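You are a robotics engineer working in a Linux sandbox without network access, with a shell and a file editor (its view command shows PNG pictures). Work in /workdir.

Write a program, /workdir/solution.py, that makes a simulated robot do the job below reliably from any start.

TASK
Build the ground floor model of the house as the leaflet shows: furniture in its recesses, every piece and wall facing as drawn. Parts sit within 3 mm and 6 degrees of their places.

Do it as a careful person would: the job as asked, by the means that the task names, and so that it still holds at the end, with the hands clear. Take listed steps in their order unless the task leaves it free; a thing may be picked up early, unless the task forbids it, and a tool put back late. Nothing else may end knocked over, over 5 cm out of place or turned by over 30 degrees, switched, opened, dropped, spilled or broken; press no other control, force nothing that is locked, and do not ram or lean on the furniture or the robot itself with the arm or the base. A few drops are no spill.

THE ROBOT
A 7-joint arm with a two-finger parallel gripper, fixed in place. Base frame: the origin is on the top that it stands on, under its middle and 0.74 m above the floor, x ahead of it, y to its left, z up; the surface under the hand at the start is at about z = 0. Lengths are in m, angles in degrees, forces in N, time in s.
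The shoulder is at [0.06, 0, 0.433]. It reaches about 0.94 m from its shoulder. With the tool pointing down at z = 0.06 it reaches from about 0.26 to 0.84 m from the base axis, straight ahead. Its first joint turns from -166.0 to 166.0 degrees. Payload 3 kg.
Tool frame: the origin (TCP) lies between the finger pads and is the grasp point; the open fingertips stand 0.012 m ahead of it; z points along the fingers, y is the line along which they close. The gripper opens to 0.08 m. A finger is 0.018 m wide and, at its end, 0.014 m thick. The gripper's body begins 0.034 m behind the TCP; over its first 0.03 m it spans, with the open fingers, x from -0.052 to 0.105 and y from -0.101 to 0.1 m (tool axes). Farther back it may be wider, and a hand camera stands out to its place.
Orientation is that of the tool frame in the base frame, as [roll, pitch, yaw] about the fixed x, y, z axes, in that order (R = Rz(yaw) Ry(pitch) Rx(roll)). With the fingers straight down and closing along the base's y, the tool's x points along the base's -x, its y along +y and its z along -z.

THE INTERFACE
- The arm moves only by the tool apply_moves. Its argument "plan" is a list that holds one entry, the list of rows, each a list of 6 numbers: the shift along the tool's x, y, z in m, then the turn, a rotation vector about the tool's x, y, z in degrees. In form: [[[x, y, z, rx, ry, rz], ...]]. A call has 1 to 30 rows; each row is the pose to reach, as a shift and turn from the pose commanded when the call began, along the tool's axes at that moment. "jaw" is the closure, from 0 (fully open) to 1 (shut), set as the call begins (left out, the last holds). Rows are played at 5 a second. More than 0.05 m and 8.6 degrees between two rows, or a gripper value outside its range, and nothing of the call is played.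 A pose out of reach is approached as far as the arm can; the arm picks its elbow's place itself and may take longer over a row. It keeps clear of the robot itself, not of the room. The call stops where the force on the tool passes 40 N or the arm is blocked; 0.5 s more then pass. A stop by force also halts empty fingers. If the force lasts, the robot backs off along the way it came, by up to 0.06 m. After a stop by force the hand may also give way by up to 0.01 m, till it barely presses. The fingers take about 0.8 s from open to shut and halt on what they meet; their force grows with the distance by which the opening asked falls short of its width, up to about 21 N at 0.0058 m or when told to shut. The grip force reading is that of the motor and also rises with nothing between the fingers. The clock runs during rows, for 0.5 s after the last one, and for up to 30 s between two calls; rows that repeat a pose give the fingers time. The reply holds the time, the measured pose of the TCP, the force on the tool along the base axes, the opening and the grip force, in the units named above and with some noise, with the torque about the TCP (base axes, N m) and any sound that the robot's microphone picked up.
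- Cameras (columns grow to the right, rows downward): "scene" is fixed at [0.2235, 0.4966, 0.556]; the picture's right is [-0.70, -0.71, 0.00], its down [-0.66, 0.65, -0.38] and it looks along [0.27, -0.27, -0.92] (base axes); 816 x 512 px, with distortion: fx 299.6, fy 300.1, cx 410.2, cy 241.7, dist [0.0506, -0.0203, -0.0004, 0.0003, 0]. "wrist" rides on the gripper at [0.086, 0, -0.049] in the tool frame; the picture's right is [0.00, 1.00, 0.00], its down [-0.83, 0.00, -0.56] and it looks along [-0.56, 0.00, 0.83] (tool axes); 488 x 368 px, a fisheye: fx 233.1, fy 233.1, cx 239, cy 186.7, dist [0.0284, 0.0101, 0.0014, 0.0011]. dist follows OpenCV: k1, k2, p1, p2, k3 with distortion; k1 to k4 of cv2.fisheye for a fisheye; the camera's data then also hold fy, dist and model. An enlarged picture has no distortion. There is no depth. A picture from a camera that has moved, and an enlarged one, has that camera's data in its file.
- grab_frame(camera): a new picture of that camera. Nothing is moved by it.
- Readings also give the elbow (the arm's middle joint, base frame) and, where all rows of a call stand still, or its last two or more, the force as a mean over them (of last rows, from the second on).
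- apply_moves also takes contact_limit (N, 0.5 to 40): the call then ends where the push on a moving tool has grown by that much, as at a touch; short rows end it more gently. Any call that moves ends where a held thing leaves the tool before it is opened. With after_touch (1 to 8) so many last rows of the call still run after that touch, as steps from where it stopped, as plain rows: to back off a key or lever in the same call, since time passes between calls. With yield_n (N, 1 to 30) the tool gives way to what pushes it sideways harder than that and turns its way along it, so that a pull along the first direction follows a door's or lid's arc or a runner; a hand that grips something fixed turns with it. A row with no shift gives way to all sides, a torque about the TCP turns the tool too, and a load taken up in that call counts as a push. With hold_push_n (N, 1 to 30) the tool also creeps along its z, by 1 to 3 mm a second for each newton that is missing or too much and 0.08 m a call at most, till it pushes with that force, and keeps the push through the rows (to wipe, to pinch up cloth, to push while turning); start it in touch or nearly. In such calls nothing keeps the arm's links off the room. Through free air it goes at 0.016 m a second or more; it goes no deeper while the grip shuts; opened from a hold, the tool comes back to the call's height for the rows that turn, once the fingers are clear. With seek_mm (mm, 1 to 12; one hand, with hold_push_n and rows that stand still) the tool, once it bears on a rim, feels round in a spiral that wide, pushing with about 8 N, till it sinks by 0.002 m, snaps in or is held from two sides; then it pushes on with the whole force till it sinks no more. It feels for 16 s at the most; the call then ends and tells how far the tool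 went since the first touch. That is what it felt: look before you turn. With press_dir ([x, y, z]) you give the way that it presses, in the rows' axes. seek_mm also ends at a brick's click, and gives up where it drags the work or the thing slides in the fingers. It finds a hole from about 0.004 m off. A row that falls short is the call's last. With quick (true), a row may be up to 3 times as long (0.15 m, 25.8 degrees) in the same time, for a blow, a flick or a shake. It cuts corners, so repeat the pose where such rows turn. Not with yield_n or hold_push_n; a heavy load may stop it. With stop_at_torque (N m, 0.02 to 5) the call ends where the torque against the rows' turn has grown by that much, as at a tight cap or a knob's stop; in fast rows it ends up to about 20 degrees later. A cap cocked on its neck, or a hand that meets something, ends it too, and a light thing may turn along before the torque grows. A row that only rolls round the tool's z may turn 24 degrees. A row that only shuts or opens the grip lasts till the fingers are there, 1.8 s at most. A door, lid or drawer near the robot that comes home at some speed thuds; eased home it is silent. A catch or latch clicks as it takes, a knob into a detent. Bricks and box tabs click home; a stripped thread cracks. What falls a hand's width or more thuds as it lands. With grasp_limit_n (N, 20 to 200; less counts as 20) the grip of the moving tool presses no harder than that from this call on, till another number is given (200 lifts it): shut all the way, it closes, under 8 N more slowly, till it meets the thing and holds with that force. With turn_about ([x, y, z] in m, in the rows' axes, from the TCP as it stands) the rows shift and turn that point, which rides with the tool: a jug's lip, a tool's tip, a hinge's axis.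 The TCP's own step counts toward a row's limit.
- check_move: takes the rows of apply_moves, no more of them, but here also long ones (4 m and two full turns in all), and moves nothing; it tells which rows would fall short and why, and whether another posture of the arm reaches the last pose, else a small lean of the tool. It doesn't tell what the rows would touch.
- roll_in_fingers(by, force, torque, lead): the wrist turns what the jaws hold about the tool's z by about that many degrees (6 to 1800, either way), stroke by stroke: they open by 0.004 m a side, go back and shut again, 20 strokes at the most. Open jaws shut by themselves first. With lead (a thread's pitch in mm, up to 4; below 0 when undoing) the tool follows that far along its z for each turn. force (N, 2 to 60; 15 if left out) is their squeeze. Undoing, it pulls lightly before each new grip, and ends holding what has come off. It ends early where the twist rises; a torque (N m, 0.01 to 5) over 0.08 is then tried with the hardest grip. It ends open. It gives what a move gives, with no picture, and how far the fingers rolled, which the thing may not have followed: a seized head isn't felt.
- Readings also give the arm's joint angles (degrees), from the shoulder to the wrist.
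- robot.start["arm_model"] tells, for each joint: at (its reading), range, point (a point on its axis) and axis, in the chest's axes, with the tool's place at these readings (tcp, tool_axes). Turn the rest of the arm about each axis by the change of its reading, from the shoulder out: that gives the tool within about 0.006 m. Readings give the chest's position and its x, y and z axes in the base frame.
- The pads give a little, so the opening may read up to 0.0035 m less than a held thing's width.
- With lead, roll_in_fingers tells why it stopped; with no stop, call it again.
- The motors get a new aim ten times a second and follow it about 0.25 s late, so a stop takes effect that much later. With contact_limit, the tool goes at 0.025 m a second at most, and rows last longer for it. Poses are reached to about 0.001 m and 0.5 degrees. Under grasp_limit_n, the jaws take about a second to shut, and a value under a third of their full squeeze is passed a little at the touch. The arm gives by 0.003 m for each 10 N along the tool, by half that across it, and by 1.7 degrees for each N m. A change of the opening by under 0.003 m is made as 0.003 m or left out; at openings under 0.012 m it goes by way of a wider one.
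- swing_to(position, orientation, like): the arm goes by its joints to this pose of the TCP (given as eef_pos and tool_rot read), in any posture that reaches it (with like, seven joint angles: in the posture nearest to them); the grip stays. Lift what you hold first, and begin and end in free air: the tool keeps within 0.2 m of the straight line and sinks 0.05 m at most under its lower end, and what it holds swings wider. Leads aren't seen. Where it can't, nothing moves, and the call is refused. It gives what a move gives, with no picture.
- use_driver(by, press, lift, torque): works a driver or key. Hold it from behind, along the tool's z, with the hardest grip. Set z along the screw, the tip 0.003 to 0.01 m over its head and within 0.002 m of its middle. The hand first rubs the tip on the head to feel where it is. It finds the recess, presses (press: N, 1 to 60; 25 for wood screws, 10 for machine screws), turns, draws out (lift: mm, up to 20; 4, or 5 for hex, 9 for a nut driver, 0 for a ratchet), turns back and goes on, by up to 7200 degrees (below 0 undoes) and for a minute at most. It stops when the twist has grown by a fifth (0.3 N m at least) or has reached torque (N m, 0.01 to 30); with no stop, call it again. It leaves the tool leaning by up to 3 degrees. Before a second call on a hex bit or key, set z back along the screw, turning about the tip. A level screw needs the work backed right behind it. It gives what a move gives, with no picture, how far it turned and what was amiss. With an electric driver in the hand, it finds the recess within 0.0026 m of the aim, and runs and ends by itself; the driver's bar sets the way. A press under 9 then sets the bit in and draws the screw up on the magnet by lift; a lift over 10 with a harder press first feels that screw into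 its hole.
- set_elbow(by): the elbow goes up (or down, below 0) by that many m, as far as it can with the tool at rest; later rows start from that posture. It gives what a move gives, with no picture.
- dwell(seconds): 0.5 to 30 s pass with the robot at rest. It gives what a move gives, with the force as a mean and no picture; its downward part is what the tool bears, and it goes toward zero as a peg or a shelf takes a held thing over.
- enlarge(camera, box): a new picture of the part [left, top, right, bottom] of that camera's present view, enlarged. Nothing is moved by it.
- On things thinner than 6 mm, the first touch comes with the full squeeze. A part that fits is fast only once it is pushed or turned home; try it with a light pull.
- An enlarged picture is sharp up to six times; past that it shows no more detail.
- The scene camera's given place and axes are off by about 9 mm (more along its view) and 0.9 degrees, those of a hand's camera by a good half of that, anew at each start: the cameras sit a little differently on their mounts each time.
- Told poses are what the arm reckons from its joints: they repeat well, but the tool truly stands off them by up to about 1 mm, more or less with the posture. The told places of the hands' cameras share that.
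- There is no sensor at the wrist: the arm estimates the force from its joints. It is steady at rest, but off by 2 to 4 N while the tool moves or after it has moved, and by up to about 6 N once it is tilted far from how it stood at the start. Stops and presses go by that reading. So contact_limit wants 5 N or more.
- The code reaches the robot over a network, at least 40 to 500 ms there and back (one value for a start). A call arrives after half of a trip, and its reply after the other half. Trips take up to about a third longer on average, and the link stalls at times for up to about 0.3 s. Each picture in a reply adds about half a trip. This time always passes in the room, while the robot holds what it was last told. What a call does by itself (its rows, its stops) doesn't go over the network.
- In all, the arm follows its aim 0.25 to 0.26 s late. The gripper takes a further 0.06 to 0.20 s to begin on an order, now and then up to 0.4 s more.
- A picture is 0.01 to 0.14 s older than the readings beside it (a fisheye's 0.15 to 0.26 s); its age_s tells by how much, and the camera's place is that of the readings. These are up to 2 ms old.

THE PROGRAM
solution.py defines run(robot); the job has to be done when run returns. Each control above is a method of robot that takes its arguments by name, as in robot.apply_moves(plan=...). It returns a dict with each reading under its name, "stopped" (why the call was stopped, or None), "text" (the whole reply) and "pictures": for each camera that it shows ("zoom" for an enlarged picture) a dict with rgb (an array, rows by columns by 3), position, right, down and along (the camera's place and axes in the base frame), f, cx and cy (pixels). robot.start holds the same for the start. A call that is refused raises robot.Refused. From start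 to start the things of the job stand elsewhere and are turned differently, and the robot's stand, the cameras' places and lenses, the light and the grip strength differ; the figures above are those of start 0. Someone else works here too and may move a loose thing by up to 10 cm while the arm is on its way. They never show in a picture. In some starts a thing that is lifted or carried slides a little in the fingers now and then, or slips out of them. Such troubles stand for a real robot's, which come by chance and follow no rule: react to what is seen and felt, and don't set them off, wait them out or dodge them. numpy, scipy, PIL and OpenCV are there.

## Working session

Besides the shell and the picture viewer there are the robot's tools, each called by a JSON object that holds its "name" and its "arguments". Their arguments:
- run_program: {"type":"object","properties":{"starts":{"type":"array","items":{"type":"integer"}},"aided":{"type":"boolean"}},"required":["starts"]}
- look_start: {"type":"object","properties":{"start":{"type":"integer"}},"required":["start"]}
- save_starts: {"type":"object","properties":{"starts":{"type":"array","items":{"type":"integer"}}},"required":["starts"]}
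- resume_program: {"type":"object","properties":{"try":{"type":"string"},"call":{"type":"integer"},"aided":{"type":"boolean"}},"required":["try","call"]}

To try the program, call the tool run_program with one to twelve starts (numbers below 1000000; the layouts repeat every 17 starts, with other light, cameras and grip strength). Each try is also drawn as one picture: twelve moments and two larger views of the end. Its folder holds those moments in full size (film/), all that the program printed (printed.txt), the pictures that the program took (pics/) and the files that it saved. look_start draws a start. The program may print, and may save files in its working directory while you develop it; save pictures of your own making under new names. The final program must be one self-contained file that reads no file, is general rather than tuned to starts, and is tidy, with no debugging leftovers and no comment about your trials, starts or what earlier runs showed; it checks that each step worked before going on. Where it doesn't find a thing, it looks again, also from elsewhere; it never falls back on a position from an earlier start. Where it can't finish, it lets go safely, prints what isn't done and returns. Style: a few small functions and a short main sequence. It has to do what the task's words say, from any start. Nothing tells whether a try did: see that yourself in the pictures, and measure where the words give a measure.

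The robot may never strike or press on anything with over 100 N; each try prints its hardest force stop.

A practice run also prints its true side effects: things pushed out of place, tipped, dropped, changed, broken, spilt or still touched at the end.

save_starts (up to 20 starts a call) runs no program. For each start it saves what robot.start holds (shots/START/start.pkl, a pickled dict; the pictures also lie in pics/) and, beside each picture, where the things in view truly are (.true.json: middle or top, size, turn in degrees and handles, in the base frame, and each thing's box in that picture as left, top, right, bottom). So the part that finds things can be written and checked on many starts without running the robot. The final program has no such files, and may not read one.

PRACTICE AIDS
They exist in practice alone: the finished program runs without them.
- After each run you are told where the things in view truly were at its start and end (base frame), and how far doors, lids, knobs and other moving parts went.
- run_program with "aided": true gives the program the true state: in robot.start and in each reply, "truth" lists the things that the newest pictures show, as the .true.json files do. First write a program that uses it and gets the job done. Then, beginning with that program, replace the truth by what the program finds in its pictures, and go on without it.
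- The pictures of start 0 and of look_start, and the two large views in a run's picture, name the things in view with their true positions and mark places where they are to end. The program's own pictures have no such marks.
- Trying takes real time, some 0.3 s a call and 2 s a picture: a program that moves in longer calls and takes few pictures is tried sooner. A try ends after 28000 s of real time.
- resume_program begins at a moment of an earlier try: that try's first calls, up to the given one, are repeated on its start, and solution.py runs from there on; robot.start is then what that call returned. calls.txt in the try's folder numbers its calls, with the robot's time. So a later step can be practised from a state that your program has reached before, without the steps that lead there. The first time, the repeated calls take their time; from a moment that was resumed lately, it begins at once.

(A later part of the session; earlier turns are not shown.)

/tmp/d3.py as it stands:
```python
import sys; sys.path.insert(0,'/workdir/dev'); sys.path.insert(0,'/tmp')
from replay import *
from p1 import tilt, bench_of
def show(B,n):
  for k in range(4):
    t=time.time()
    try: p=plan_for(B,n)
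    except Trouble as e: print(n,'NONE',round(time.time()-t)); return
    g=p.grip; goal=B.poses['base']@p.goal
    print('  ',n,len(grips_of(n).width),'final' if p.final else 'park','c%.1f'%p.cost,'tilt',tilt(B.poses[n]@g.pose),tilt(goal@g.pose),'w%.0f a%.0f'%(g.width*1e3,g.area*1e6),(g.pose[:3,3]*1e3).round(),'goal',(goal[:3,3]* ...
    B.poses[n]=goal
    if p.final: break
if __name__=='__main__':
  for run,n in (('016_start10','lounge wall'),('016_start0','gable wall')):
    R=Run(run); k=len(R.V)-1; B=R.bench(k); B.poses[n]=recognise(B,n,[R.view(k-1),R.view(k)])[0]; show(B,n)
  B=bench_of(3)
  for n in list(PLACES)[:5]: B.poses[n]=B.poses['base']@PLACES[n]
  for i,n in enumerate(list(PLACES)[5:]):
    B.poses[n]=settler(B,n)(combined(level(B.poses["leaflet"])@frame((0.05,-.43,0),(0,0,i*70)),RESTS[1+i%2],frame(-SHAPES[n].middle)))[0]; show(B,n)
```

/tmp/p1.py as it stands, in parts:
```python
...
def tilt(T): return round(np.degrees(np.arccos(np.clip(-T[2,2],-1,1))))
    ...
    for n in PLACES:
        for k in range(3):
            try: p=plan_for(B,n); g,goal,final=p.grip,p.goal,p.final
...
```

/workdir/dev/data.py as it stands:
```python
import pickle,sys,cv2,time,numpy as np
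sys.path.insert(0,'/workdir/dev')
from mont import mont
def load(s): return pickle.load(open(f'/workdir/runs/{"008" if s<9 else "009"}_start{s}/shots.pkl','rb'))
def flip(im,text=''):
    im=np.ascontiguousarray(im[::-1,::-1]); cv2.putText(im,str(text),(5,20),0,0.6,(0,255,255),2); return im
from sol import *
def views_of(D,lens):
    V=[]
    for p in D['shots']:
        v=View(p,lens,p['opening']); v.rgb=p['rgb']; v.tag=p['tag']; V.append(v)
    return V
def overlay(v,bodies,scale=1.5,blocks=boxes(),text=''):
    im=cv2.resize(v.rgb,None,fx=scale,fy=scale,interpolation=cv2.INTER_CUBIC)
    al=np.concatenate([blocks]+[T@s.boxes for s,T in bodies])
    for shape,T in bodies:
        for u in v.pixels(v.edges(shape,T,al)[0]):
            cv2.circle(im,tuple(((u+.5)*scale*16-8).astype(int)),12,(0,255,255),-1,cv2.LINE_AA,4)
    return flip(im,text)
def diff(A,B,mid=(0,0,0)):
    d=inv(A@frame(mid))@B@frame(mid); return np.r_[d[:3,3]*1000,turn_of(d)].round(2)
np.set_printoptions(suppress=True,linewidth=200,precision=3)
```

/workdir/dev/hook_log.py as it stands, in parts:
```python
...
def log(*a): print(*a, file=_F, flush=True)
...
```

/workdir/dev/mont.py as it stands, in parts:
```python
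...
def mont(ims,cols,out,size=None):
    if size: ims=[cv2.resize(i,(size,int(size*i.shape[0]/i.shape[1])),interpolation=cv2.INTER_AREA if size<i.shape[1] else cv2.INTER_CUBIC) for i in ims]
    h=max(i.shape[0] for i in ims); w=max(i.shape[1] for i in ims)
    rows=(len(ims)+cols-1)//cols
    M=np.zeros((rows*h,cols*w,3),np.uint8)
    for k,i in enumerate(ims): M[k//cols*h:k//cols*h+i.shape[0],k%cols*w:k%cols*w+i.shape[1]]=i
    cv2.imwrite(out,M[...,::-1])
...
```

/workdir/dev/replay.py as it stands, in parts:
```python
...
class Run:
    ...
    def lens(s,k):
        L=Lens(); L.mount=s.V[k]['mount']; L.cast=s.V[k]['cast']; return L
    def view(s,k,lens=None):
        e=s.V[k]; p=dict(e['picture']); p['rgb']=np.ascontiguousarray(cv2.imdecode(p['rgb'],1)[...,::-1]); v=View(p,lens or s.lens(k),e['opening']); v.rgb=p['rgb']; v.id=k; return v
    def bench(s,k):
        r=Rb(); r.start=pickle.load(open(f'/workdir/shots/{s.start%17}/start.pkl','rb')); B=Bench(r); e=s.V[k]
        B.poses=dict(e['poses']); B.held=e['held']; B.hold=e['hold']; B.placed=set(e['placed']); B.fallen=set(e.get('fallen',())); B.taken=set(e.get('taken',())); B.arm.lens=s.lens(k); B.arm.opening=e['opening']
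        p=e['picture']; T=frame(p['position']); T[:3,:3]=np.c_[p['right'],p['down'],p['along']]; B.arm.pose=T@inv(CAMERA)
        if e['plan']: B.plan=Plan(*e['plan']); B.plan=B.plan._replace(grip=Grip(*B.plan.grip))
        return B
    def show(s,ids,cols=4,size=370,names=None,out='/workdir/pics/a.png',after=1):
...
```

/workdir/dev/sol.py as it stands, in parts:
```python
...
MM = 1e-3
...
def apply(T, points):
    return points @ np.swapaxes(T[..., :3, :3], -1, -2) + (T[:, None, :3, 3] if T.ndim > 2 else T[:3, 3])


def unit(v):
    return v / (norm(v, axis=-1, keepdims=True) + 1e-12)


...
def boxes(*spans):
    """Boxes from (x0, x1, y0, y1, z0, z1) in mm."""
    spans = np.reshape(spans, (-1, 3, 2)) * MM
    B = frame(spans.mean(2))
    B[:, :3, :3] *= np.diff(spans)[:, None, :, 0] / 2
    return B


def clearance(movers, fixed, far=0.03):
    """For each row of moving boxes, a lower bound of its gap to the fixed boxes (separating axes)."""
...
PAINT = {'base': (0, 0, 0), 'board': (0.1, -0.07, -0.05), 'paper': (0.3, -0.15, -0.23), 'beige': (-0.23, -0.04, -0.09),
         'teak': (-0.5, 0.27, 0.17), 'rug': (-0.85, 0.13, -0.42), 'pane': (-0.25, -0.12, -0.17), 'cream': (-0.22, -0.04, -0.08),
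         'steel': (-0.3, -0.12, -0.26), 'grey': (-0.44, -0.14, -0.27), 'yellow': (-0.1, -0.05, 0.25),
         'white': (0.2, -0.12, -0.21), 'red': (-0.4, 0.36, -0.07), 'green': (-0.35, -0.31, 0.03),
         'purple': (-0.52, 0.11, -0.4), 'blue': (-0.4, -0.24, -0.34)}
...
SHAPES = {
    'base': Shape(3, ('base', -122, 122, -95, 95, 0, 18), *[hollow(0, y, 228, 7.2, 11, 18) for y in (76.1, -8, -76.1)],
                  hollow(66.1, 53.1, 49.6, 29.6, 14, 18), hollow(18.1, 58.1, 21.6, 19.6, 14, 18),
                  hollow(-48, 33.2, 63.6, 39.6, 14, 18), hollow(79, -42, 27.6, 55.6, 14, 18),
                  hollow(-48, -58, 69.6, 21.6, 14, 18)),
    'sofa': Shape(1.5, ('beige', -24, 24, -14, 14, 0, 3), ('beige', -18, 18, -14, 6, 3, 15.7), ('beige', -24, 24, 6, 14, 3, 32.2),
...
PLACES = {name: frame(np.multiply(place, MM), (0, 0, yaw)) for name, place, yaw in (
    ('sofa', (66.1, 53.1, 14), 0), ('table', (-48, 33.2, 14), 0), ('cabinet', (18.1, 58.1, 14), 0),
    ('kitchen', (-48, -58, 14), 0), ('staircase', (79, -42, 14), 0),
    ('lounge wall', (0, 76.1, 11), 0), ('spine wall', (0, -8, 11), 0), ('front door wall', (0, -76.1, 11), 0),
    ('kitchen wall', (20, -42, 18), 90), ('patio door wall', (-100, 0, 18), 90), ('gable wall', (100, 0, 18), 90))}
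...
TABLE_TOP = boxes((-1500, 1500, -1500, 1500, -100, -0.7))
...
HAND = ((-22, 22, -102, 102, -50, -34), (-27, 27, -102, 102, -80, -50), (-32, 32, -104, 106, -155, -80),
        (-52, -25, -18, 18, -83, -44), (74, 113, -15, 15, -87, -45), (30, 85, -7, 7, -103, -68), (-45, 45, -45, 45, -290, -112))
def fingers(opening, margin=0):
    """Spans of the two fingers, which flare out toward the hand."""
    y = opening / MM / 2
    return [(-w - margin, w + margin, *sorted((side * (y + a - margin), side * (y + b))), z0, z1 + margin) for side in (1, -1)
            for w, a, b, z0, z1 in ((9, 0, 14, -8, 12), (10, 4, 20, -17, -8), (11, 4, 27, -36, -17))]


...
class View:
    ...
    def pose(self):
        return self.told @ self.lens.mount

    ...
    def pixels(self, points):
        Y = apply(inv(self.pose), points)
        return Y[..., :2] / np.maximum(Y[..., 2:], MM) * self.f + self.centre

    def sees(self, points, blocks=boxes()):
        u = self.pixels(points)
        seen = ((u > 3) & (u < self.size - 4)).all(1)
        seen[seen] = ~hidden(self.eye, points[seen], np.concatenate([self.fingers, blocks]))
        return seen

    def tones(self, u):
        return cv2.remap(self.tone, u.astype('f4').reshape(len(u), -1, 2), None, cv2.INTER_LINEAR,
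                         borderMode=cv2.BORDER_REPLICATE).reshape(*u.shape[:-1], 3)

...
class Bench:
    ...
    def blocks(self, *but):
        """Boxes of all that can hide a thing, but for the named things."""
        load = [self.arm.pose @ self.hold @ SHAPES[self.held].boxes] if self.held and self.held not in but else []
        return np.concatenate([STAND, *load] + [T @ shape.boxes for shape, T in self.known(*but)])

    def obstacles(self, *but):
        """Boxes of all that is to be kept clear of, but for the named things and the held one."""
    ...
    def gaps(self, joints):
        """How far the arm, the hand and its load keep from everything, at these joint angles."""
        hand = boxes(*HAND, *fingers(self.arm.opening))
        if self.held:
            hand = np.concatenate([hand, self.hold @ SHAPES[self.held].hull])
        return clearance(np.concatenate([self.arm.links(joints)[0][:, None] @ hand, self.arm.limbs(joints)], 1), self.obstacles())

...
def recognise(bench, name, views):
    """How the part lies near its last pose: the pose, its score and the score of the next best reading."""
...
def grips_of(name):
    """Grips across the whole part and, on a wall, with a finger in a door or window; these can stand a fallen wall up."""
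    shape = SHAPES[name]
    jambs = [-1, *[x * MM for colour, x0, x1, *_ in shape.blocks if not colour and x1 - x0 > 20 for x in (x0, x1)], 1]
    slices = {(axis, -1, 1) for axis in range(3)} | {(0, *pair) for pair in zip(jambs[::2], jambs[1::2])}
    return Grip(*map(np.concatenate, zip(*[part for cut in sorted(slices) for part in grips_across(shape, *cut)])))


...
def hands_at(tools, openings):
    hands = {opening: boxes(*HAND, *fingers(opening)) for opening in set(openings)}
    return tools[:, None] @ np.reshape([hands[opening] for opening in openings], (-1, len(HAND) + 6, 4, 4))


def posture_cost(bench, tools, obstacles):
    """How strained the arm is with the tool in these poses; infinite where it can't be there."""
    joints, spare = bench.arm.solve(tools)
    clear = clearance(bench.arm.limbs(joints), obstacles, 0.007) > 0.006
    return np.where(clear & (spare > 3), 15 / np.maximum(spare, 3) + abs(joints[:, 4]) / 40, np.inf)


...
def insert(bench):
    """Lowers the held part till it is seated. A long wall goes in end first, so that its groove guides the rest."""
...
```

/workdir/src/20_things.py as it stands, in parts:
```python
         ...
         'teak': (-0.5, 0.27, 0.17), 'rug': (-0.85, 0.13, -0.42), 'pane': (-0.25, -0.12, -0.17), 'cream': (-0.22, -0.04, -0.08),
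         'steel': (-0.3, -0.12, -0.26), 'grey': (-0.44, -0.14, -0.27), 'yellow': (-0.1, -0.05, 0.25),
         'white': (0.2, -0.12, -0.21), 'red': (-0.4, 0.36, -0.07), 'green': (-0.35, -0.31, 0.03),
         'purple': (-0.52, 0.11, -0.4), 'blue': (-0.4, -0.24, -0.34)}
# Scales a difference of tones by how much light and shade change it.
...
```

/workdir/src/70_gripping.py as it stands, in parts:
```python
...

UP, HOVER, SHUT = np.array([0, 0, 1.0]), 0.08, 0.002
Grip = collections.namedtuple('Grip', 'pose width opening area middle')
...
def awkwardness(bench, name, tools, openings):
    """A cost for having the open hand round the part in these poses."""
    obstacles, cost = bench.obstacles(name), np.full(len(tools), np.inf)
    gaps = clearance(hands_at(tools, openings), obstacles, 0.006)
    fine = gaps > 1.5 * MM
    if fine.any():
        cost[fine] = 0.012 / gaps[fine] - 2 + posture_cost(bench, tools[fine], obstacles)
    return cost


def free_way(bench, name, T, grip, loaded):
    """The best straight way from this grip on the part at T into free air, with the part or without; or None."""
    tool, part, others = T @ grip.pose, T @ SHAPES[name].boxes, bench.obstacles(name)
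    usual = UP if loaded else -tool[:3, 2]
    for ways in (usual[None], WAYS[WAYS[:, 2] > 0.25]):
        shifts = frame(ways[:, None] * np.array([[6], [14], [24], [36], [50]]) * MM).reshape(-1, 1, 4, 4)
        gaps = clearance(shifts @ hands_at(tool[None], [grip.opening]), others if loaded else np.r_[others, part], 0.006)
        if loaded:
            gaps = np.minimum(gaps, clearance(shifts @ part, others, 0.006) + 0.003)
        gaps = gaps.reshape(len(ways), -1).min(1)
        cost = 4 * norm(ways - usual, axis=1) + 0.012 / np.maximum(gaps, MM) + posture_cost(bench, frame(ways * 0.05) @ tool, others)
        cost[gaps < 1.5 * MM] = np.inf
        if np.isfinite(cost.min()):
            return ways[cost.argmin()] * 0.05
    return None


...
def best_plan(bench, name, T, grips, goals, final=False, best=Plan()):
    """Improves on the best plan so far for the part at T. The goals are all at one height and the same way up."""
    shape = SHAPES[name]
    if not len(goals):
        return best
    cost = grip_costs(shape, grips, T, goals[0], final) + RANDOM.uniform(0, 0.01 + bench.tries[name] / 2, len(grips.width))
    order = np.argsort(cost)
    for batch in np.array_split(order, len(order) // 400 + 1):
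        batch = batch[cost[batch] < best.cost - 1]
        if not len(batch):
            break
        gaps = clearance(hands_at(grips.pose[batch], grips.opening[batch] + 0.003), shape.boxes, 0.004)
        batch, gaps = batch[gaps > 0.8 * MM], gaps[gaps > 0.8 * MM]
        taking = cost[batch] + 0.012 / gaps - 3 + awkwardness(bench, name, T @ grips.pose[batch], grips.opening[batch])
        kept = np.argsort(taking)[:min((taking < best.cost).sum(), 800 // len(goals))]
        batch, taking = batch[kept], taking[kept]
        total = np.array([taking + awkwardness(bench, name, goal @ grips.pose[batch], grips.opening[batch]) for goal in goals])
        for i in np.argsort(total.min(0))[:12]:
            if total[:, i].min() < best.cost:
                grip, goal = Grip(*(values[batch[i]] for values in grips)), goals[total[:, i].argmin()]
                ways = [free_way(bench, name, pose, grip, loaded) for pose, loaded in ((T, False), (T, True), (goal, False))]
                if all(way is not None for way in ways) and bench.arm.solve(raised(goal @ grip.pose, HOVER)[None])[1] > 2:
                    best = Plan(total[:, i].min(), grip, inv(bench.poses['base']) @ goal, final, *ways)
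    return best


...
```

{"name": "run_program", "arguments": {"starts": [0,3,10], "aided": true}}

```text
start 0: the program ran to its end; ended at 1081 s after 324 calls; force stops 0; side effects: none; picture: runs/017_start0/film.png
truly, at the start (base frame, m): model base middle [0.433, 0.259, 0.009], turned 93.0 degrees; front door wall middle [0.104, 0.322, 0.04], turned -2.0 degrees; spine wall middle [0.106, 0.372, 0.04], turned -2.0 degrees; lounge wall middle [0.108, 0.422, 0.04], turned -2.0 degrees; kitchen wall middle [0.681, 0.308, 0.036], turned -2.0 degrees; patio door wall middle [0.683, 0.358, 0.036], turned -2.0 degrees; gable wall middle [0.685, 0.408, 0.036], turned -2.0 degrees; model table middle [0.042, 0.244, 0.023], turned -2.0 degrees; model kitchen middle [0.204, 0.121, 0.017], turned -44.0 degrees; model cabinet middle [0.658, 0.139, 0.029], turned -65.0 degrees; model sofa middle [0.779, 0.154, 0.02], turned -10.0 degrees; model staircase middle [0.78, 0.224, 0.034], turned -6.0 degrees; parts board middle [0.68, 0.303, 0.009], turned -2.0 degrees; leaflet middle [0.419, 0.578, 0.133], turned 2.0 degrees
truly, at the end (base frame, m): model base middle [0.433, 0.259, 0.009], turned 93.0 degrees; front door wall middle [0.104, 0.322, 0.04], turned -2.0 degrees; spine wall middle [0.106, 0.372, 0.04], turned -2.0 degrees; lounge wall middle [0.357, 0.256, 0.043], turned 93.0 degrees; kitchen wall middle [0.681, 0.309, 0.036], turned -2.0 degrees; patio door wall middle [0.683, 0.358, 0.036], turned -2.0 degrees; gable wall middle [0.515, 0.411, 0.015], turned 151.0 degrees; model table middle [0.042, 0.244, 0.023], turned -2.0 degrees; model kitchen middle [0.204, 0.121, 0.017], turned -44.0 degrees; model cabinet middle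 [0.658, 0.139, 0.029], turned -65.0 degrees; model sofa middle [0.779, 0.154, 0.02], turned -10.0 degrees; model staircase middle [0.78, 0.224, 0.034], turned -6.0 degrees; parts board middle [0.68, 0.304, 0.009], turned -2.0 degrees; leaflet middle [0.419, 0.578, 0.133], turned 2.0 degrees
lounge wall: the arm was stopped on its way
lounge wall: it has slipped out of the fingers
gable wall: the arm was stopped on its way
gable wall: it has slipped out of the fingers
gable wall: there is no way to take hold of it
gable wall: there is no way to take hold of it
gable wall: there is no way to take hold of it
gable wall: there is no way to take hold of it
gable wall: there is no way to take hold of it
gable wall: there is no way to take hold of it
gable wall: there is no way to take hold of it
The ground floor is built.

start 3: the program ran to its end; ended at 680 s after 219 calls; force stops 0; side effects: none; picture: runs/017_start3/film.png
truly, at the start (base frame, m): model base middle [0.524, 0.083, 0.009], turned 49.0 degrees; front door wall middle [0.749, 0.317, 0.04], turned -126.0 degrees; spine wall middle [0.789, 0.287, 0.04], turned -126.0 degrees; lounge wall middle [0.83, 0.258, 0.04], turned -126.0 degrees; kitchen wall middle [0.31, -0.12, 0.036], turned -135.0 degrees; patio door wall middle [0.346, -0.156, 0.036], turned -135.0 degrees; gable wall middle [0.381, -0.191, 0.036], turned -135.0 degrees; model table middle [0.719, 0.412, 0.023], turned -126.0 degrees; model kitchen middle [0.608, 0.278, 0.025], turned 133.0 degrees; model cabinet middle [0.288, 0.084, 0.029], turned -148.0 degrees; model sofa middle [0.208, 0.107, 0.017], turned -174.0 degrees; model staircase middle [0.269, -0.033, 0.034], turned -50.0 degrees; parts board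 middle [0.745, 0.32, 0.009], turned -126.0 degrees; leaflet middle [0.741, -0.062, 0.133], turned -132.0 degrees
truly, at the end (base frame, m): model base middle [0.524, 0.083, 0.009], turned 49.0 degrees; front door wall middle [0.749, 0.317, 0.04], turned -126.0 degrees; spine wall middle [0.789, 0.287, 0.04], turned -126.0 degrees; lounge wall middle [0.467, 0.134, 0.043], turned 48.0 degrees; kitchen wall middle [0.31, -0.12, 0.036], turned -135.0 degrees; patio door wall middle [0.346, -0.156, 0.036], turned -135.0 degrees; gable wall middle [0.591, 0.158, 0.046], turned 138.0 degrees; model kitchen middle [0.608, 0.278, 0.025], turned 133.0 degrees; model cabinet middle [0.288, 0.084, 0.029], turned -148.0 degrees; model sofa middle [0.208, 0.107, 0.017], turned -174.0 degrees; model staircase middle [0.269, -0.033, 0.034], turned -50.0 degrees; parts board middle [0.307, -0.116, 0.009], turned -135.0 degrees; leaflet middle [0.741, -0.062, 0.133], turned -132.0 degrees
lounge wall: the arm was stopped on its way
lounge wall: it has slipped out of the fingers
gable wall: the arm was stopped on its way
gable wall: it has slipped out of the fingers
The ground floor is built.

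start 10: the program ran to its end; ended at 3546 s after 1081 calls; force stops 0; side effects: none; picture: runs/017_start10/film.png
truly, at the start (base frame, m): model base middle [0.467, 0.317, 0.009], turned -179.0 degrees; front door wall middle [0.127, 0.294, 0.04], turned 0.0 degrees; spine wall middle [0.127, 0.344, 0.04], turned 0.0 degrees; lounge wall middle [0.127, 0.394, 0.04], turned 0.0 degrees; kitchen wall middle [0.755, 0.3, 0.036], turned 0.0 degrees; patio door wall middle [0.755, 0.35, 0.036], turned 0.0 degrees; gable wall middle [0.755, 0.4, 0.036], turned 0.0 degrees; model table middle [0.232, 0.244, 0.023], turned 144.0 degrees; model kitchen middle [0.317, 0.12, 0.017], turned 77.0 degrees; model cabinet middle [0.728, 0.252, 0.037], turned -143.0 degrees; model sofa middle [0.719, 0.126, 0.017], turned 85.0 degrees; model staircase middle [0.783, 0.152, 0.031], turned 158.0 degrees; leaflet middle [0.502, 0.561, 0.133], turned 6.0 degrees; parts board middle [0.127, 0.289, 0.009], turned 0.0 degrees; parts board middle [0.755, 0.295, 0.009], turned 0.0 degrees
truly, at the end (base frame, m): model base middle [0.467, 0.317, 0.009], turned -179.0 degrees; front door wall middle [0.127, 0.294, 0.04], turned 0.0 degrees; spine wall middle [0.127, 0.342, 0.04], turned 0.0 degrees; lounge wall middle [0.468, 0.242, 0.043], turned -179.0 degrees; kitchen wall middle [0.755, 0.3, 0.036], turned 0.0 degrees; patio door wall middle [0.755, 0.347, 0.036], turned 0.0 degrees; gable wall middle [0.755, 0.378, 0.027], turned 0.0 degrees; model table middle [0.232, 0.244, 0.023], turned 144.0 degrees; model kitchen middle [0.317, 0.12, 0.017], turned 77.0 degrees; model cabinet middle [0.728, 0.252, 0.037], turned -143.0 degrees; model sofa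 middle [0.719, 0.126, 0.017], turned 85.0 degrees; model staircase middle [0.783, 0.152, 0.031], turned 158.0 degrees; parts board middle [0.755, 0.295, 0.009], turned 0.0 degrees; leaflet middle [0.502, 0.561, 0.133], turned 6.0 degrees
lounge wall: the arm was stopped on its way
lounge wall: it has slipped out of the fingers
gable wall: the arm was stopped on its way
gable wall: it has slipped out of the fingers
gable wall: it is not to be found
gable wall: it is not to be found
gable wall: it is not to be found
gable wall: it is not to be found
gable wall: it is not to be found
gable wall: it is not to be found
gable wall: it is not to be found
The ground floor is built.
```

```bash
cd /workdir; cat > dev/lg <<'E'
#!/bin/bash
# short log
grep -v "fit \|steer\|'jaw'\|large" /workdir/runs/$1/log.txt | cut -c1-${2:-170}
E
chmod +x dev/lg; dev/lg 017_start3 | tail -42; echo; dev/lg 017_start0 | tail -60 | head -42
```

```text
  recognise lounge wall [27, 28, 29] 0.43 0.39 [386.2 316.2  31.7] yaw 47.8 tilt 0.1
  seated False
  plan lounge wall final c5.1 tilt 0 0 w6.0 o13.0 a359 [-30.   0.  54.] in [ 0. -0. 50.] up [ 0.  0. 50.] 1s
    #121 apply_moves {'contact_limit': 8} F [-1.4, 0.9, 0.3] w22.8   
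  INJECT lounge wall 2 10 [393. 256. 113.]
  !! put the arm was stopped on its way
  !! install the arm was stopped on its way
  recognise lounge wall [33, 34] 0.44 0.39 [412.9 277.7  31.9] yaw 47.7 tilt 0.3
  find_again lounge wall True [393. 256. 113.] cpu 4
>> lounge wall call 136 real 319
  seated False
  plan lounge wall final c5.2 tilt 0 0 w6.0 o13.0 a359 [-24.   0.  52.] in [ 0. -0. 50.] up [ 0.  0. 50.] 2s
    #140 apply_moves {'contact_limit': 8} F [-0.3, -0.4, 0.0] w23.0   
    #147 apply_moves {'contact_limit': 7} F [-0.5, -0.2, -1.3] w5.8 [ 0.1 -0.4 15.  -0.1 -1.5 -0.1]  
    #149 apply_moves {'contact_limit': 7} F [-1.5, -0.2, -0.4] w5.8 [-0.7 -0.1 14.2  0.1 -1.4  0.3]  
    #154 apply_moves {'contact_limit': 6} F [-0.2, 0.9, -0.1] w5.8 [ 0.  -0.   3.7  0.1 -0.2  0.1] stopped in row 9: touch 
  seated True
== lounge wall None cpu 2
  seated True
  review: missing ['gable wall']
>> gable wall call 164 real 369
  recognise gable wall [41, 42] 0.43 0.36 [ 380.4 -190.4   36. ] yaw -135.3 tilt 0.6
  plan gable wall final c2.6 tilt 1 0 w6.0 o13.0 a359 [ 6.  0. 48.] in [ 0. -0. 50.] up [ 0.  0. 50.] 10s
    #177 apply_moves {'contact_limit': 8} F [1.6, -0.5, -0.3] w22.8   
  INJECT gable wall 38 46 [579.  88. 168.]
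  !! put the arm was stopped on its way
  !! install the arm was stopped on its way
  recognise gable wall [46, 47] 0.38 0.31 [583.4  85.1  46.1] yaw 151.7 tilt 0.4
  find_again gable wall True [579.  88. 168.] cpu 4
>> gable wall call 193 real 427
  seated False
  plan gable wall final c2.3 tilt 0 0 w6.0 o13.0 a359 [-6.  0. 48.] in [-0. -0. 50.] up [ 0.  0. 50.] 1s
    #200 apply_moves {'contact_limit': 8} F [-0.1, -0.3, -0.8] w23.0   
    #205 apply_moves {'contact_limit': 7} F [1.4, 0.7, 0.3] w5.8 [ 0.2  0.6 33.6  0.1  0.1 -0.1]  
    #207 apply_moves {'contact_limit': 7} F [-0.4, 0.0, -1.2] w5.8 [-0.1 -0.  32.  -0.  -0.  -0.1]  
    #209 apply_moves {'contact_limit': 6} F [1.0, -0.7, 0.6] w5.8 [-0.  -0.6  0.1 -0.   0.2 -0.1] stopped in row 24: touch 
  seated True
== gable wall None cpu 1
  seated True
  seated True
  review: missing []
real 480 cpu 97 mem 610

>> gable wall call 192 real 435
  seated False
  !! plan_for there is no way to take hold of it
  !! install there is no way to take hold of it
>> gable wall call 192 real 439
  recognise gable wall [47, 48] 0.23 0.18 [514.  410.3  15.4] yaw 151.4 tilt 104.2
  recognise gable wall [47, 48, 49] 0.23 0.17 [514.1 410.4  15.3] yaw 151.4 tilt 104.2
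  recognise gable wall [47, 48, 49, 50] 0.21 0.16 [514.1 410.8  15.1] yaw 151.3 tilt 104.2
  recognise gable wall [47, 48, 49, 50, 51] 0.22 0.16 [514.3 410.8  15. ] yaw 151.4 tilt 104.3
  seated False
  !! plan_for there is no way to take hold of it
  !! install there is no way to take hold of it
>> gable wall call 210 real 483
  recognise gable wall [52, 53] 0.24 0.19 [514.4 410.5  15.2] yaw 151.4 tilt 104.2
  recognise gable wall [52, 53, 54] 0.21 0.16 [514.3 410.7  15.2] yaw 151.4 tilt 104.1
  recognise gable wall [52, 53, 54, 55] 0.20 0.15 [514.2 410.8  15.2] yaw 151.4 tilt 104.0
  recognise gable wall [58, 59] 0.23 0.17 [514.4 410.9  15.1] yaw 151.4 tilt 104.0
  recognise gable wall [58, 59, 60] 0.23 0.18 [514.2 410.9  15.1] yaw 151.4 tilt 104.0
  recognise gable wall [58, 59, 60, 61] 0.22 0.18 [514.1 411.   15.2] yaw 151.4 tilt 104.1
  recognise gable wall [58, 59, 60, 61, 62] 0.21 0.17 [514.2 411.   15.2] yaw 151.4 tilt 104.1
  find_again gable wall True [514. 411.  15.] cpu 12
  seated False
  !! plan_for there is no way to take hold of it
  !! install there is no way to take hold of it
>> gable wall call 250 real 560
  recognise gable wall [63, 64] 0.22 0.17 [514.2 411.   15. ] yaw 151.4 tilt 104.2
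  recognise gable wall [63, 64, 65] 0.21 0.16 [514.1 410.5  15.3] yaw 151.4 tilt 104.2
  recognise gable wall [63, 64, 65, 66] 0.23 0.17 [514.1 410.5  15.3] yaw 151.4 tilt 104.3
  recognise gable wall [63, 64, 65, 66, 67] 0.22 0.17 [514.1 410.6  15.3] yaw 151.4 tilt 104.2
  seated False
  !! plan_for there is no way to take hold of it
  !! install there is no way to take hold of it
>> gable wall call 271 real 608
  recognise gable wall [68, 69] 0.24 0.19 [514.3 410.5  15. ] yaw 151.4 tilt 104.2
  recognise gable wall [68, 69, 70] 0.21 0.17 [514.3 410.6  15.1] yaw 151.4 tilt 104.0
  recognise gable wall [68, 69, 70, 71] 0.20 0.16 [514.2 410.7  15.1] yaw 151.4 tilt 104.0
  recognise gable wall [68, 69, 70, 71, 72] 0.21 0.16 [514.3 410.8  15.1] yaw 151.4 tilt 104.0
  seated False
  !! plan_for there is no way to take hold of it
  !! install there is no way to take hold of it
>> gable wall call 286 real 651
  recognise gable wall [73, 74] 0.22 0.17 [514.2 411.   14.7] yaw 151.4 tilt 104.1
```

```bash
cd /workdir && dev/lg 017_start10 | sed -n '8,60p'; dev/lg 017_start10 | tail -2
```

```text
  recognise lounge wall [22, 23] 0.39 0.37 [127.  395.   37.8] yaw 0.0 tilt 0.8
  recognise lounge wall [22, 23, 24] 0.36 0.33 [126.4 395.   39.9] yaw 0.1 tilt 0.8
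  plan lounge wall final c4.8 tilt 1 0 w6.0 o13.0 a359 [-30.   0.  56.] in [ 0. -1. 50.] up [ 0.  0. 50.] 11s
    #103 apply_moves {'contact_limit': 8} F [0.2, -0.3, 0.9] w23.0   
  INJECT lounge wall 23 91 [116. 362. 241.]
  !! put the arm was stopped on its way
  !! install the arm was stopped on its way
  recognise lounge wall [28, 29] 0.50 0.41 [144.5 406.3  47.4] yaw 52.8 tilt 103.0
  find_again lounge wall True [116. 362. 241.] cpu 4
>> lounge wall call 120 real 285
  seated False
  plan lounge wall PARK c15.5 tilt 23 0 w63.0 o70.0 a72 [  0. -12.  32.] in [ 0. 20. 46.] up [ 0.  0. 50.] 8s
    #124 apply_moves {'contact_limit': 8} F [0.8, 0.6, 0.0] w79.7   
    #132 apply_moves {'contact_limit': 7} F [0.5, 0.2, 0.2] w61.8 [  0.2 -15.4  -0.3   0.2   0.1  -0. ]  
    #134 apply_moves {'contact_limit': 6} F [1.1, -0.4, -0.7] w61.8 [ 0.4 -0.2  0.1 -0.2 -0.4 -0.2] stopped in row 14: touch 
== lounge wall None cpu 8
  review: missing ['lounge wall', 'gable wall']
>> lounge wall call 145 real 328
  recognise lounge wall [35, 36] 0.48 0.41 [527.4  72.7   3.2] yaw -36.5 tilt 89.8
  seated False
  plan lounge wall PARK c48.3 tilt 52 38 w27.0 o34.0 a20 [100. -13.  50.] in [24. 32. 31.] up [ 0.  0. 50.] 1s
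    #156 apply_moves {'contact_limit': 8} F [1.5, 1.3, 0.7] w43.8   
    #164 apply_moves {'contact_limit': 7} F [2.5, -0.9, 0.9] w26.2 [ 0.  -0.2 14.9 -0.2 -0.1  0.2]  
    #166 apply_moves {'contact_limit': 6} F [2.4, -0.8, 2.3] w26.2 [ 0.1 -0.6  1.2  0.1  0.4 -0.2] stopped in row 14: touch 
== lounge wall None cpu 4
>> lounge wall call 168 real 377
  recognise lounge wall [40, 41] 0.23 0.22 [527.8  72.4  31.7] yaw 97.4 tilt 0.2
  recognise lounge wall [40, 41, 42] 0.27 0.24 [527.9  72.4  31.5] yaw 97.4 tilt 0.1
  seated False
  plan lounge wall final c4.8 tilt 0 0 w6.0 o13.0 a359 [-30.   0.  56.] in [-0. -0. 50.] up [ 0.  0. 50.] 1s
    #184 apply_moves {'contact_limit': 8} F [0.7, 0.1, 0.4] w23.0   
    #191 apply_moves {'contact_limit': 7} F [0.6, -0.6, 0.0] w5.8 [ 0.3  0.1 15.1  0.  -1.3 -0.2]  
    #193 apply_moves {'contact_limit': 7} F [1.4, -0.7, -0.1] w5.8 [-0.4 -0.3 13.5  0.  -1.5 -0.2]  
    #197 apply_moves {'contact_limit': 6} F [0.7, -0.7, 1.9] w5.8 [-0.2 -0.1 -0.2 -0.  -0.1  0.1] stopped in row 11: touch 
  seated True
== lounge wall None cpu 5
>> gable wall call 200 real 424
  recognise gable wall [47, 48] 0.26 0.26 [754.3 401.4  31.7] yaw 0.1 tilt 0.9
  recognise gable wall [47, 48, 49] 0.27 0.23 [754.1 401.5  36.4] yaw 0.2 tilt 0.6
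  plan gable wall final c5.2 tilt 7 7 w6.0 o13.0 a359 [ 0.  0. 48.] in [-6. -0. 50.] up [ 0.  0. 50.] 10s
    #217 apply_moves {'contact_limit': 8} F [0.4, 0.3, 0.4] w22.7   
  INJECT gable wall 3 39 [754. 402. 170.]
  !! put the arm was stopped on its way
  !! install the arm was stopped on its way
  recognise gable wall [53, 54] 0.19 0.14 [753.9 378.8  26.6] yaw -0.1 tilt 70.0
  recognise gable wall [53, 54, 55] 0.20 0.15 [754.  378.6  26.6] yaw -0.0 tilt 71.0
  recognise gable wall [56, 57] 0.06 0.05 [771.7 384.5  17.8] yaw -175.0 tilt 86.1
  recognise gable wall [58, 59] 0.07 0.06 [669.9 378.8  27.3] yaw 179.9 tilt 69.0
  find_again gable wall False [754. 402. 170.] cpu 13
>> gable wall call 256 real 534
  mount [-8.6  2.5 -0.3 -0.1 -0.9 -0.1] cast [4.74 0.3  0.4 ] base [ 465.7  318.6   -0.     0.    -0.1 -179. ]
  recognise gable wall [72, 73] 0.03 0.03 [697.  327.9  96.5] yaw 2.0 tilt 90.7
  recognise gable wall [74, 75] 0.04 0.04 [694.8 367.5  60.8] yaw 175.8 tilt 95.6
  review: missing []
real 2537 cpu 758 mem 1275
```

```bash
cd /workdir && cat > /tmp/s1.py <<'E'
import sys; sys.path.insert(0,'/workdir/dev')
from replay import *
ims=[]
for run,ids in (('017_start10',[51,53,54,55]),('017_start0',[42,47,48,49])):
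    R=Run(run)
    for k in ids: ims.append(flip(R.view(k).rgb,k))
mont(ims,4,'/workdir/pics/a.png',390)
E
python3 /tmp/s1.py
```

```text
(no output)
```

View /workdir/pics/a.png

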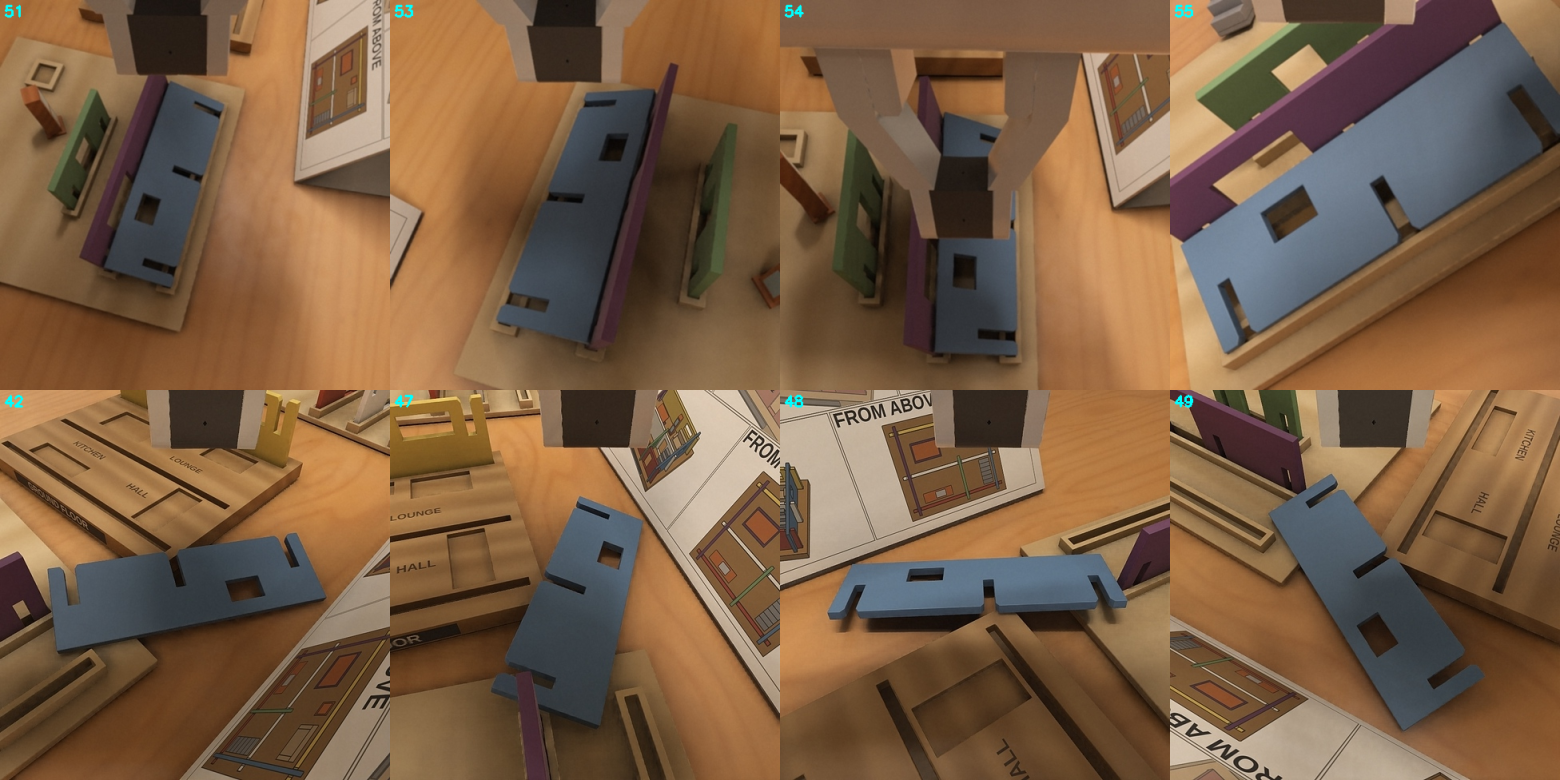

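```bash
cd /workdir && cat > /tmp/d5.py <<'E'
import sys; sys.path.insert(0,'/workdir/dev'); sys.path.insert(0,'/tmp')
from replay import *
from p1 import tilt
n='gable wall'; sh=SHAPES[n]; G=grips_of(n)
for run,k in (('017_start10',55),('017_start0',50)):
    R=Run(run); B=R.bench(k); T=B.poses[n]
    print(run,(apply(T,sh.middle)*1e3).round(1),T[2,:3].round(2))
    tools=T@G.pose; ok=np.flatnonzero(-tools[:,2,2]>.2)
    hand=boxes(*HAND,*fingers(.01))
    res=[]
    for b in np.array_split(ok,len(ok)//3000+1):
        g=clearance(hands_at(tools[b],G.opening[b]),TABLE_TOP,.003); b=b[g>0]
        if not len(b): continue
        g=clearance(hands_at(G.pose[b],G.opening[b]+.003),sh.boxes,.004); b=b[g>.5*MM]; g=g[g>.5*MM]
        if not len(b): continue
        g2=clearance(hands_at(tools[b],G.opening[b]),B.obstacles(n),.006)
        for i,x,y in zip(b,g,g2):
            if y>-1*MM: res.append((i,x,y))
    print(len(res))
    i=np.array([r[0] for r in res]); pc=posture_cost(B,tools[i],B.obstacles(n))
    for w in np.unique(G.width[i].round(3)):
        sel=[j for j in np.argsort([-min(r[2],.003)*1e3-G.area[r[0]]*2e4 for r in res]) if abs(G.width[i[j]]-w)<.0006]
        print(' width',w,len(sel),'posture ok',np.isfinite(pc[sel]).sum())
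        for j in sel[:4]: print('    ',tilt(tools[i[j]]),(G.pose[i[j],:3,3]*1e3).round(),G.pose[i[j],:3,2].round(2),'a%.0f'%(G.area[i[j]]*1e6),'own %.1f others %.1f'%(res[j][1]*1e3,res[j][2]*1e3),'posture %.1f'%pc[j])
# paints of the walls
acc={}
for run in ('016_start0','016_start3','016_start5','016_start10','017_start0','017_start3','017_start10'):
    R=Run(run)
    for k,e in enumerate(R.V[:-1]):
        if e['why']!='inspect' or k>80: continue
        v=R.view(k); B=R.bench(k+1)
        for w in list(PLACES)[5:]:
            if w not in B.poses or w==B.held: continue
            s=SHAPES[w]; T=B.poses[w]; F=apply(T,s.faces); N=s.normals@T[:3,:3].T
            seen=((N*unit(v.eye-F)).sum(1)>.2)&(abs(s.normals[:,1])>.5); seen[seen]=v.sees(F[seen],B.blocks())
            if seen.sum()>300: acc.setdefault((w,N[seen,2].mean()>.5),[]).append(np.median(v.tones(v.pixels(F[seen,None]))[:,0],0)-v.lens.cast)
for (w,up),t in sorted(acc.items()): print(w,up,len(t),np.median(t,0).round(2),np.std(t,0).round(2),PAINT[SHAPES[w].blocks[0][0]])
E
python3 /tmp/d5.py
```

```text
017_start10 [753.9 378.8  26.6] [0.   0.94 0.34]
19
 width 0.043 19 posture ok 0
     65 [68. 11. 36.] [ 0.   -0.71  0.71] a40 own 0.9 others 5.8 posture inf
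     65 [68. 12. 36.] [ 0.   -0.71  0.71] a40 own 1.6 others 6.0 posture inf
     57 [68. 12. 36.] [ 0.   -0.79  0.61] a36 own 1.2 others 5.8 posture inf
     3 [68. 13. 40.] [ 0.   -0.92 -0.38] a28 own 1.1 others 5.7 posture inf
017_start0 [514.1 410.4  15.3] [-0.06  0.97 -0.24]
34
 width 0.043 12 posture ok 0
     38 [68. 12. 34.] [ 0.   -0.61  0.79] a32 own 0.6 others 3.3 posture inf
     38 [68. 13. 34.] [ 0.   -0.61  0.79] a20 own 1.4 others 3.6 posture inf
     31 [68. 13. 34.] [ 0.   -0.71  0.71] a24 own 0.9 others 2.4 posture inf
     38 [68. 11. 36.] [ 0.   -0.61  0.79] a44 own 1.0 others 1.4 posture inf
 width 0.056 22 posture ok 22
     24 [-24.  13.  28.] [ 0.38 -0.92  0.  ] a28 own 4.0 others 1.8 posture 0.7
     24 [-24.  12.  28.] [ 0.38 -0.92  0.  ] a44 own 4.0 others 1.4 posture 0.7
     24 [-24.  10.  28.] [ 0.38 -0.92  0.  ] a76 own 4.0 others 0.6 posture 0.7
     24 [-24.  11.  28.] [ 0.38 -0.92  0.  ] a56 own 4.0 others 1.0 posture 0.7
front door wall False 32 [-0.73  0.41 -0.07] [0.16 0.05 0.03] (-0.4, 0.36, -0.07)
gable wall False 12 [-0.64 -0.3  -0.42] [0.35 0.12 0.16] (-0.4, -0.24, -0.34)
gable wall True 42 [-0.34 -0.39 -0.5 ] [0.17 0.09 0.06] (-0.4, -0.24, -0.34)
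kitchen wall False 13 [-0.66 -0.33  0.  ] [0.14 0.02 0.02] (-0.35, -0.31, 0.03)
lounge wall False 22 [-0.36  0.03  0.39] [0.18 0.03 0.05] (-0.1, -0.05, 0.25)
lounge wall True 4 [ 0.39 -0.12  0.26] [0.26 0.04 0.04] (-0.1, -0.05, 0.25)
patio door wall False 23 [-0.82  0.11 -0.46] [0.18 0.06 0.06] (-0.52, 0.11, -0.4)
spine wall False 18 [-0.26 -0.09 -0.18] [0.22 0.03 0.03] (0.2, -0.12, -0.21)
```

```bash
cd /workdir && python3 - <<'E'
def sub(path, old, new, count=1):
    s=open(path).read(); assert old in s, (path, old); open(path,'w').write(s.replace(old,new,count))
sub('src/70_gripping.py','''    fine = gaps > 1.5 * MM
    if fine.any():''','''    fine = gaps > TIGHT
    if fine.any():''')
sub('src/70_gripping.py',"UP, HOVER, SHUT = np.array([0, 0, 1.0]), 0.08, 0.002","UP, HOVER, SHUT, TIGHT = np.array([0, 0, 1.0]), 0.08, 0.002, 0.0007")
sub('src/70_gripping.py',"batch[gaps > 0.8 * MM], gaps[gaps > 0.8 * MM]","batch[gaps > TIGHT], gaps[gaps > TIGHT]")
sub('src/70_gripping.py',"gaps = np.minimum(gaps, clearance(shifts @ part, others, 0.006) + 0.003)","gaps = np.minimum(gaps, clearance(shifts @ part, others, 0.006) - clearance(part[None], others, 0) + 0.003)")
sub('src/70_gripping.py',"cost[gaps < 1.5 * MM] = np.inf","cost[gaps < TIGHT] = np.inf")
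sub('src/20_things.py',"""'yellow': (-0.1, -0.05, 0.25),
         'white': (0.2, -0.12, -0.21), 'red': (-0.4, 0.36, -0.07), 'green': (-0.35, -0.31, 0.03),
         'purple': (-0.52, 0.11, -0.4), 'blue': (-0.4, -0.24, -0.34)}""","""'yellow': (-0.05, -0.04, 0.31),
         'white': (0.1, -0.12, -0.21), 'red': (-0.45, 0.38, -0.07), 'green': (-0.4, -0.33, 0.02),
         'purple': (-0.6, 0.11, -0.45), 'blue': (-0.4, -0.33, -0.45)}""")
E
./build; cat > /tmp/e1.py <<'E'
import sys; sys.path.insert(0,'/workdir/dev'); sys.path.insert(0,'/tmp')
from replay import *
for run,n,ids in (('017_start10','gable wall',[53,54,55]),('017_start0','gable wall',[47,48,49]),('017_start10','gable wall',[47,48,49]),('017_start10','lounge wall',[40,41,42]),('017_start10','lounge wall',[35,36]),('016_start0','gable wall',[92,93,94])):
    R=Run(run); B=R.bench(ids[-1]); V=[R.view(k) for k in ids]; T,s,r=recognise(B,n,V); print(run,n,round(s,2),round(r,2),(apply(T,SHAPES[n].middle)*1e3).round(1))
from d3 import show
for run,k in (('017_start10',55),('017_start0',50)):
    show(Run(run).bench(k),'gable wall')
E
python3 /tmp/e1.py; sed -i 's/for k in range(3):/for k in range(4):/' /tmp/p1.py; time dev/par /tmp/p1.py
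```

```text
017_start10 gable wall 0.37 0.27 [754.  378.6  26.6]
017_start0 gable wall 0.51 0.38 [514.1 410.4  15.3]
017_start10 gable wall 0.35 0.3 [754.1 401.5  36.4]
017_start10 lounge wall 0.34 0.3 [527.8  72.4  31.5]
017_start10 lounge wall 0.49 0.41 [527.4  72.7   3.1]
016_start0 gable wall 0.5 0.39 [666.1 435.5  13.7]
gable wall NONE 16
gable wall NONE 3
Still running in the background as job /tmp/bash_jobs.1000/a4cac685a836 (pid 4990).
```

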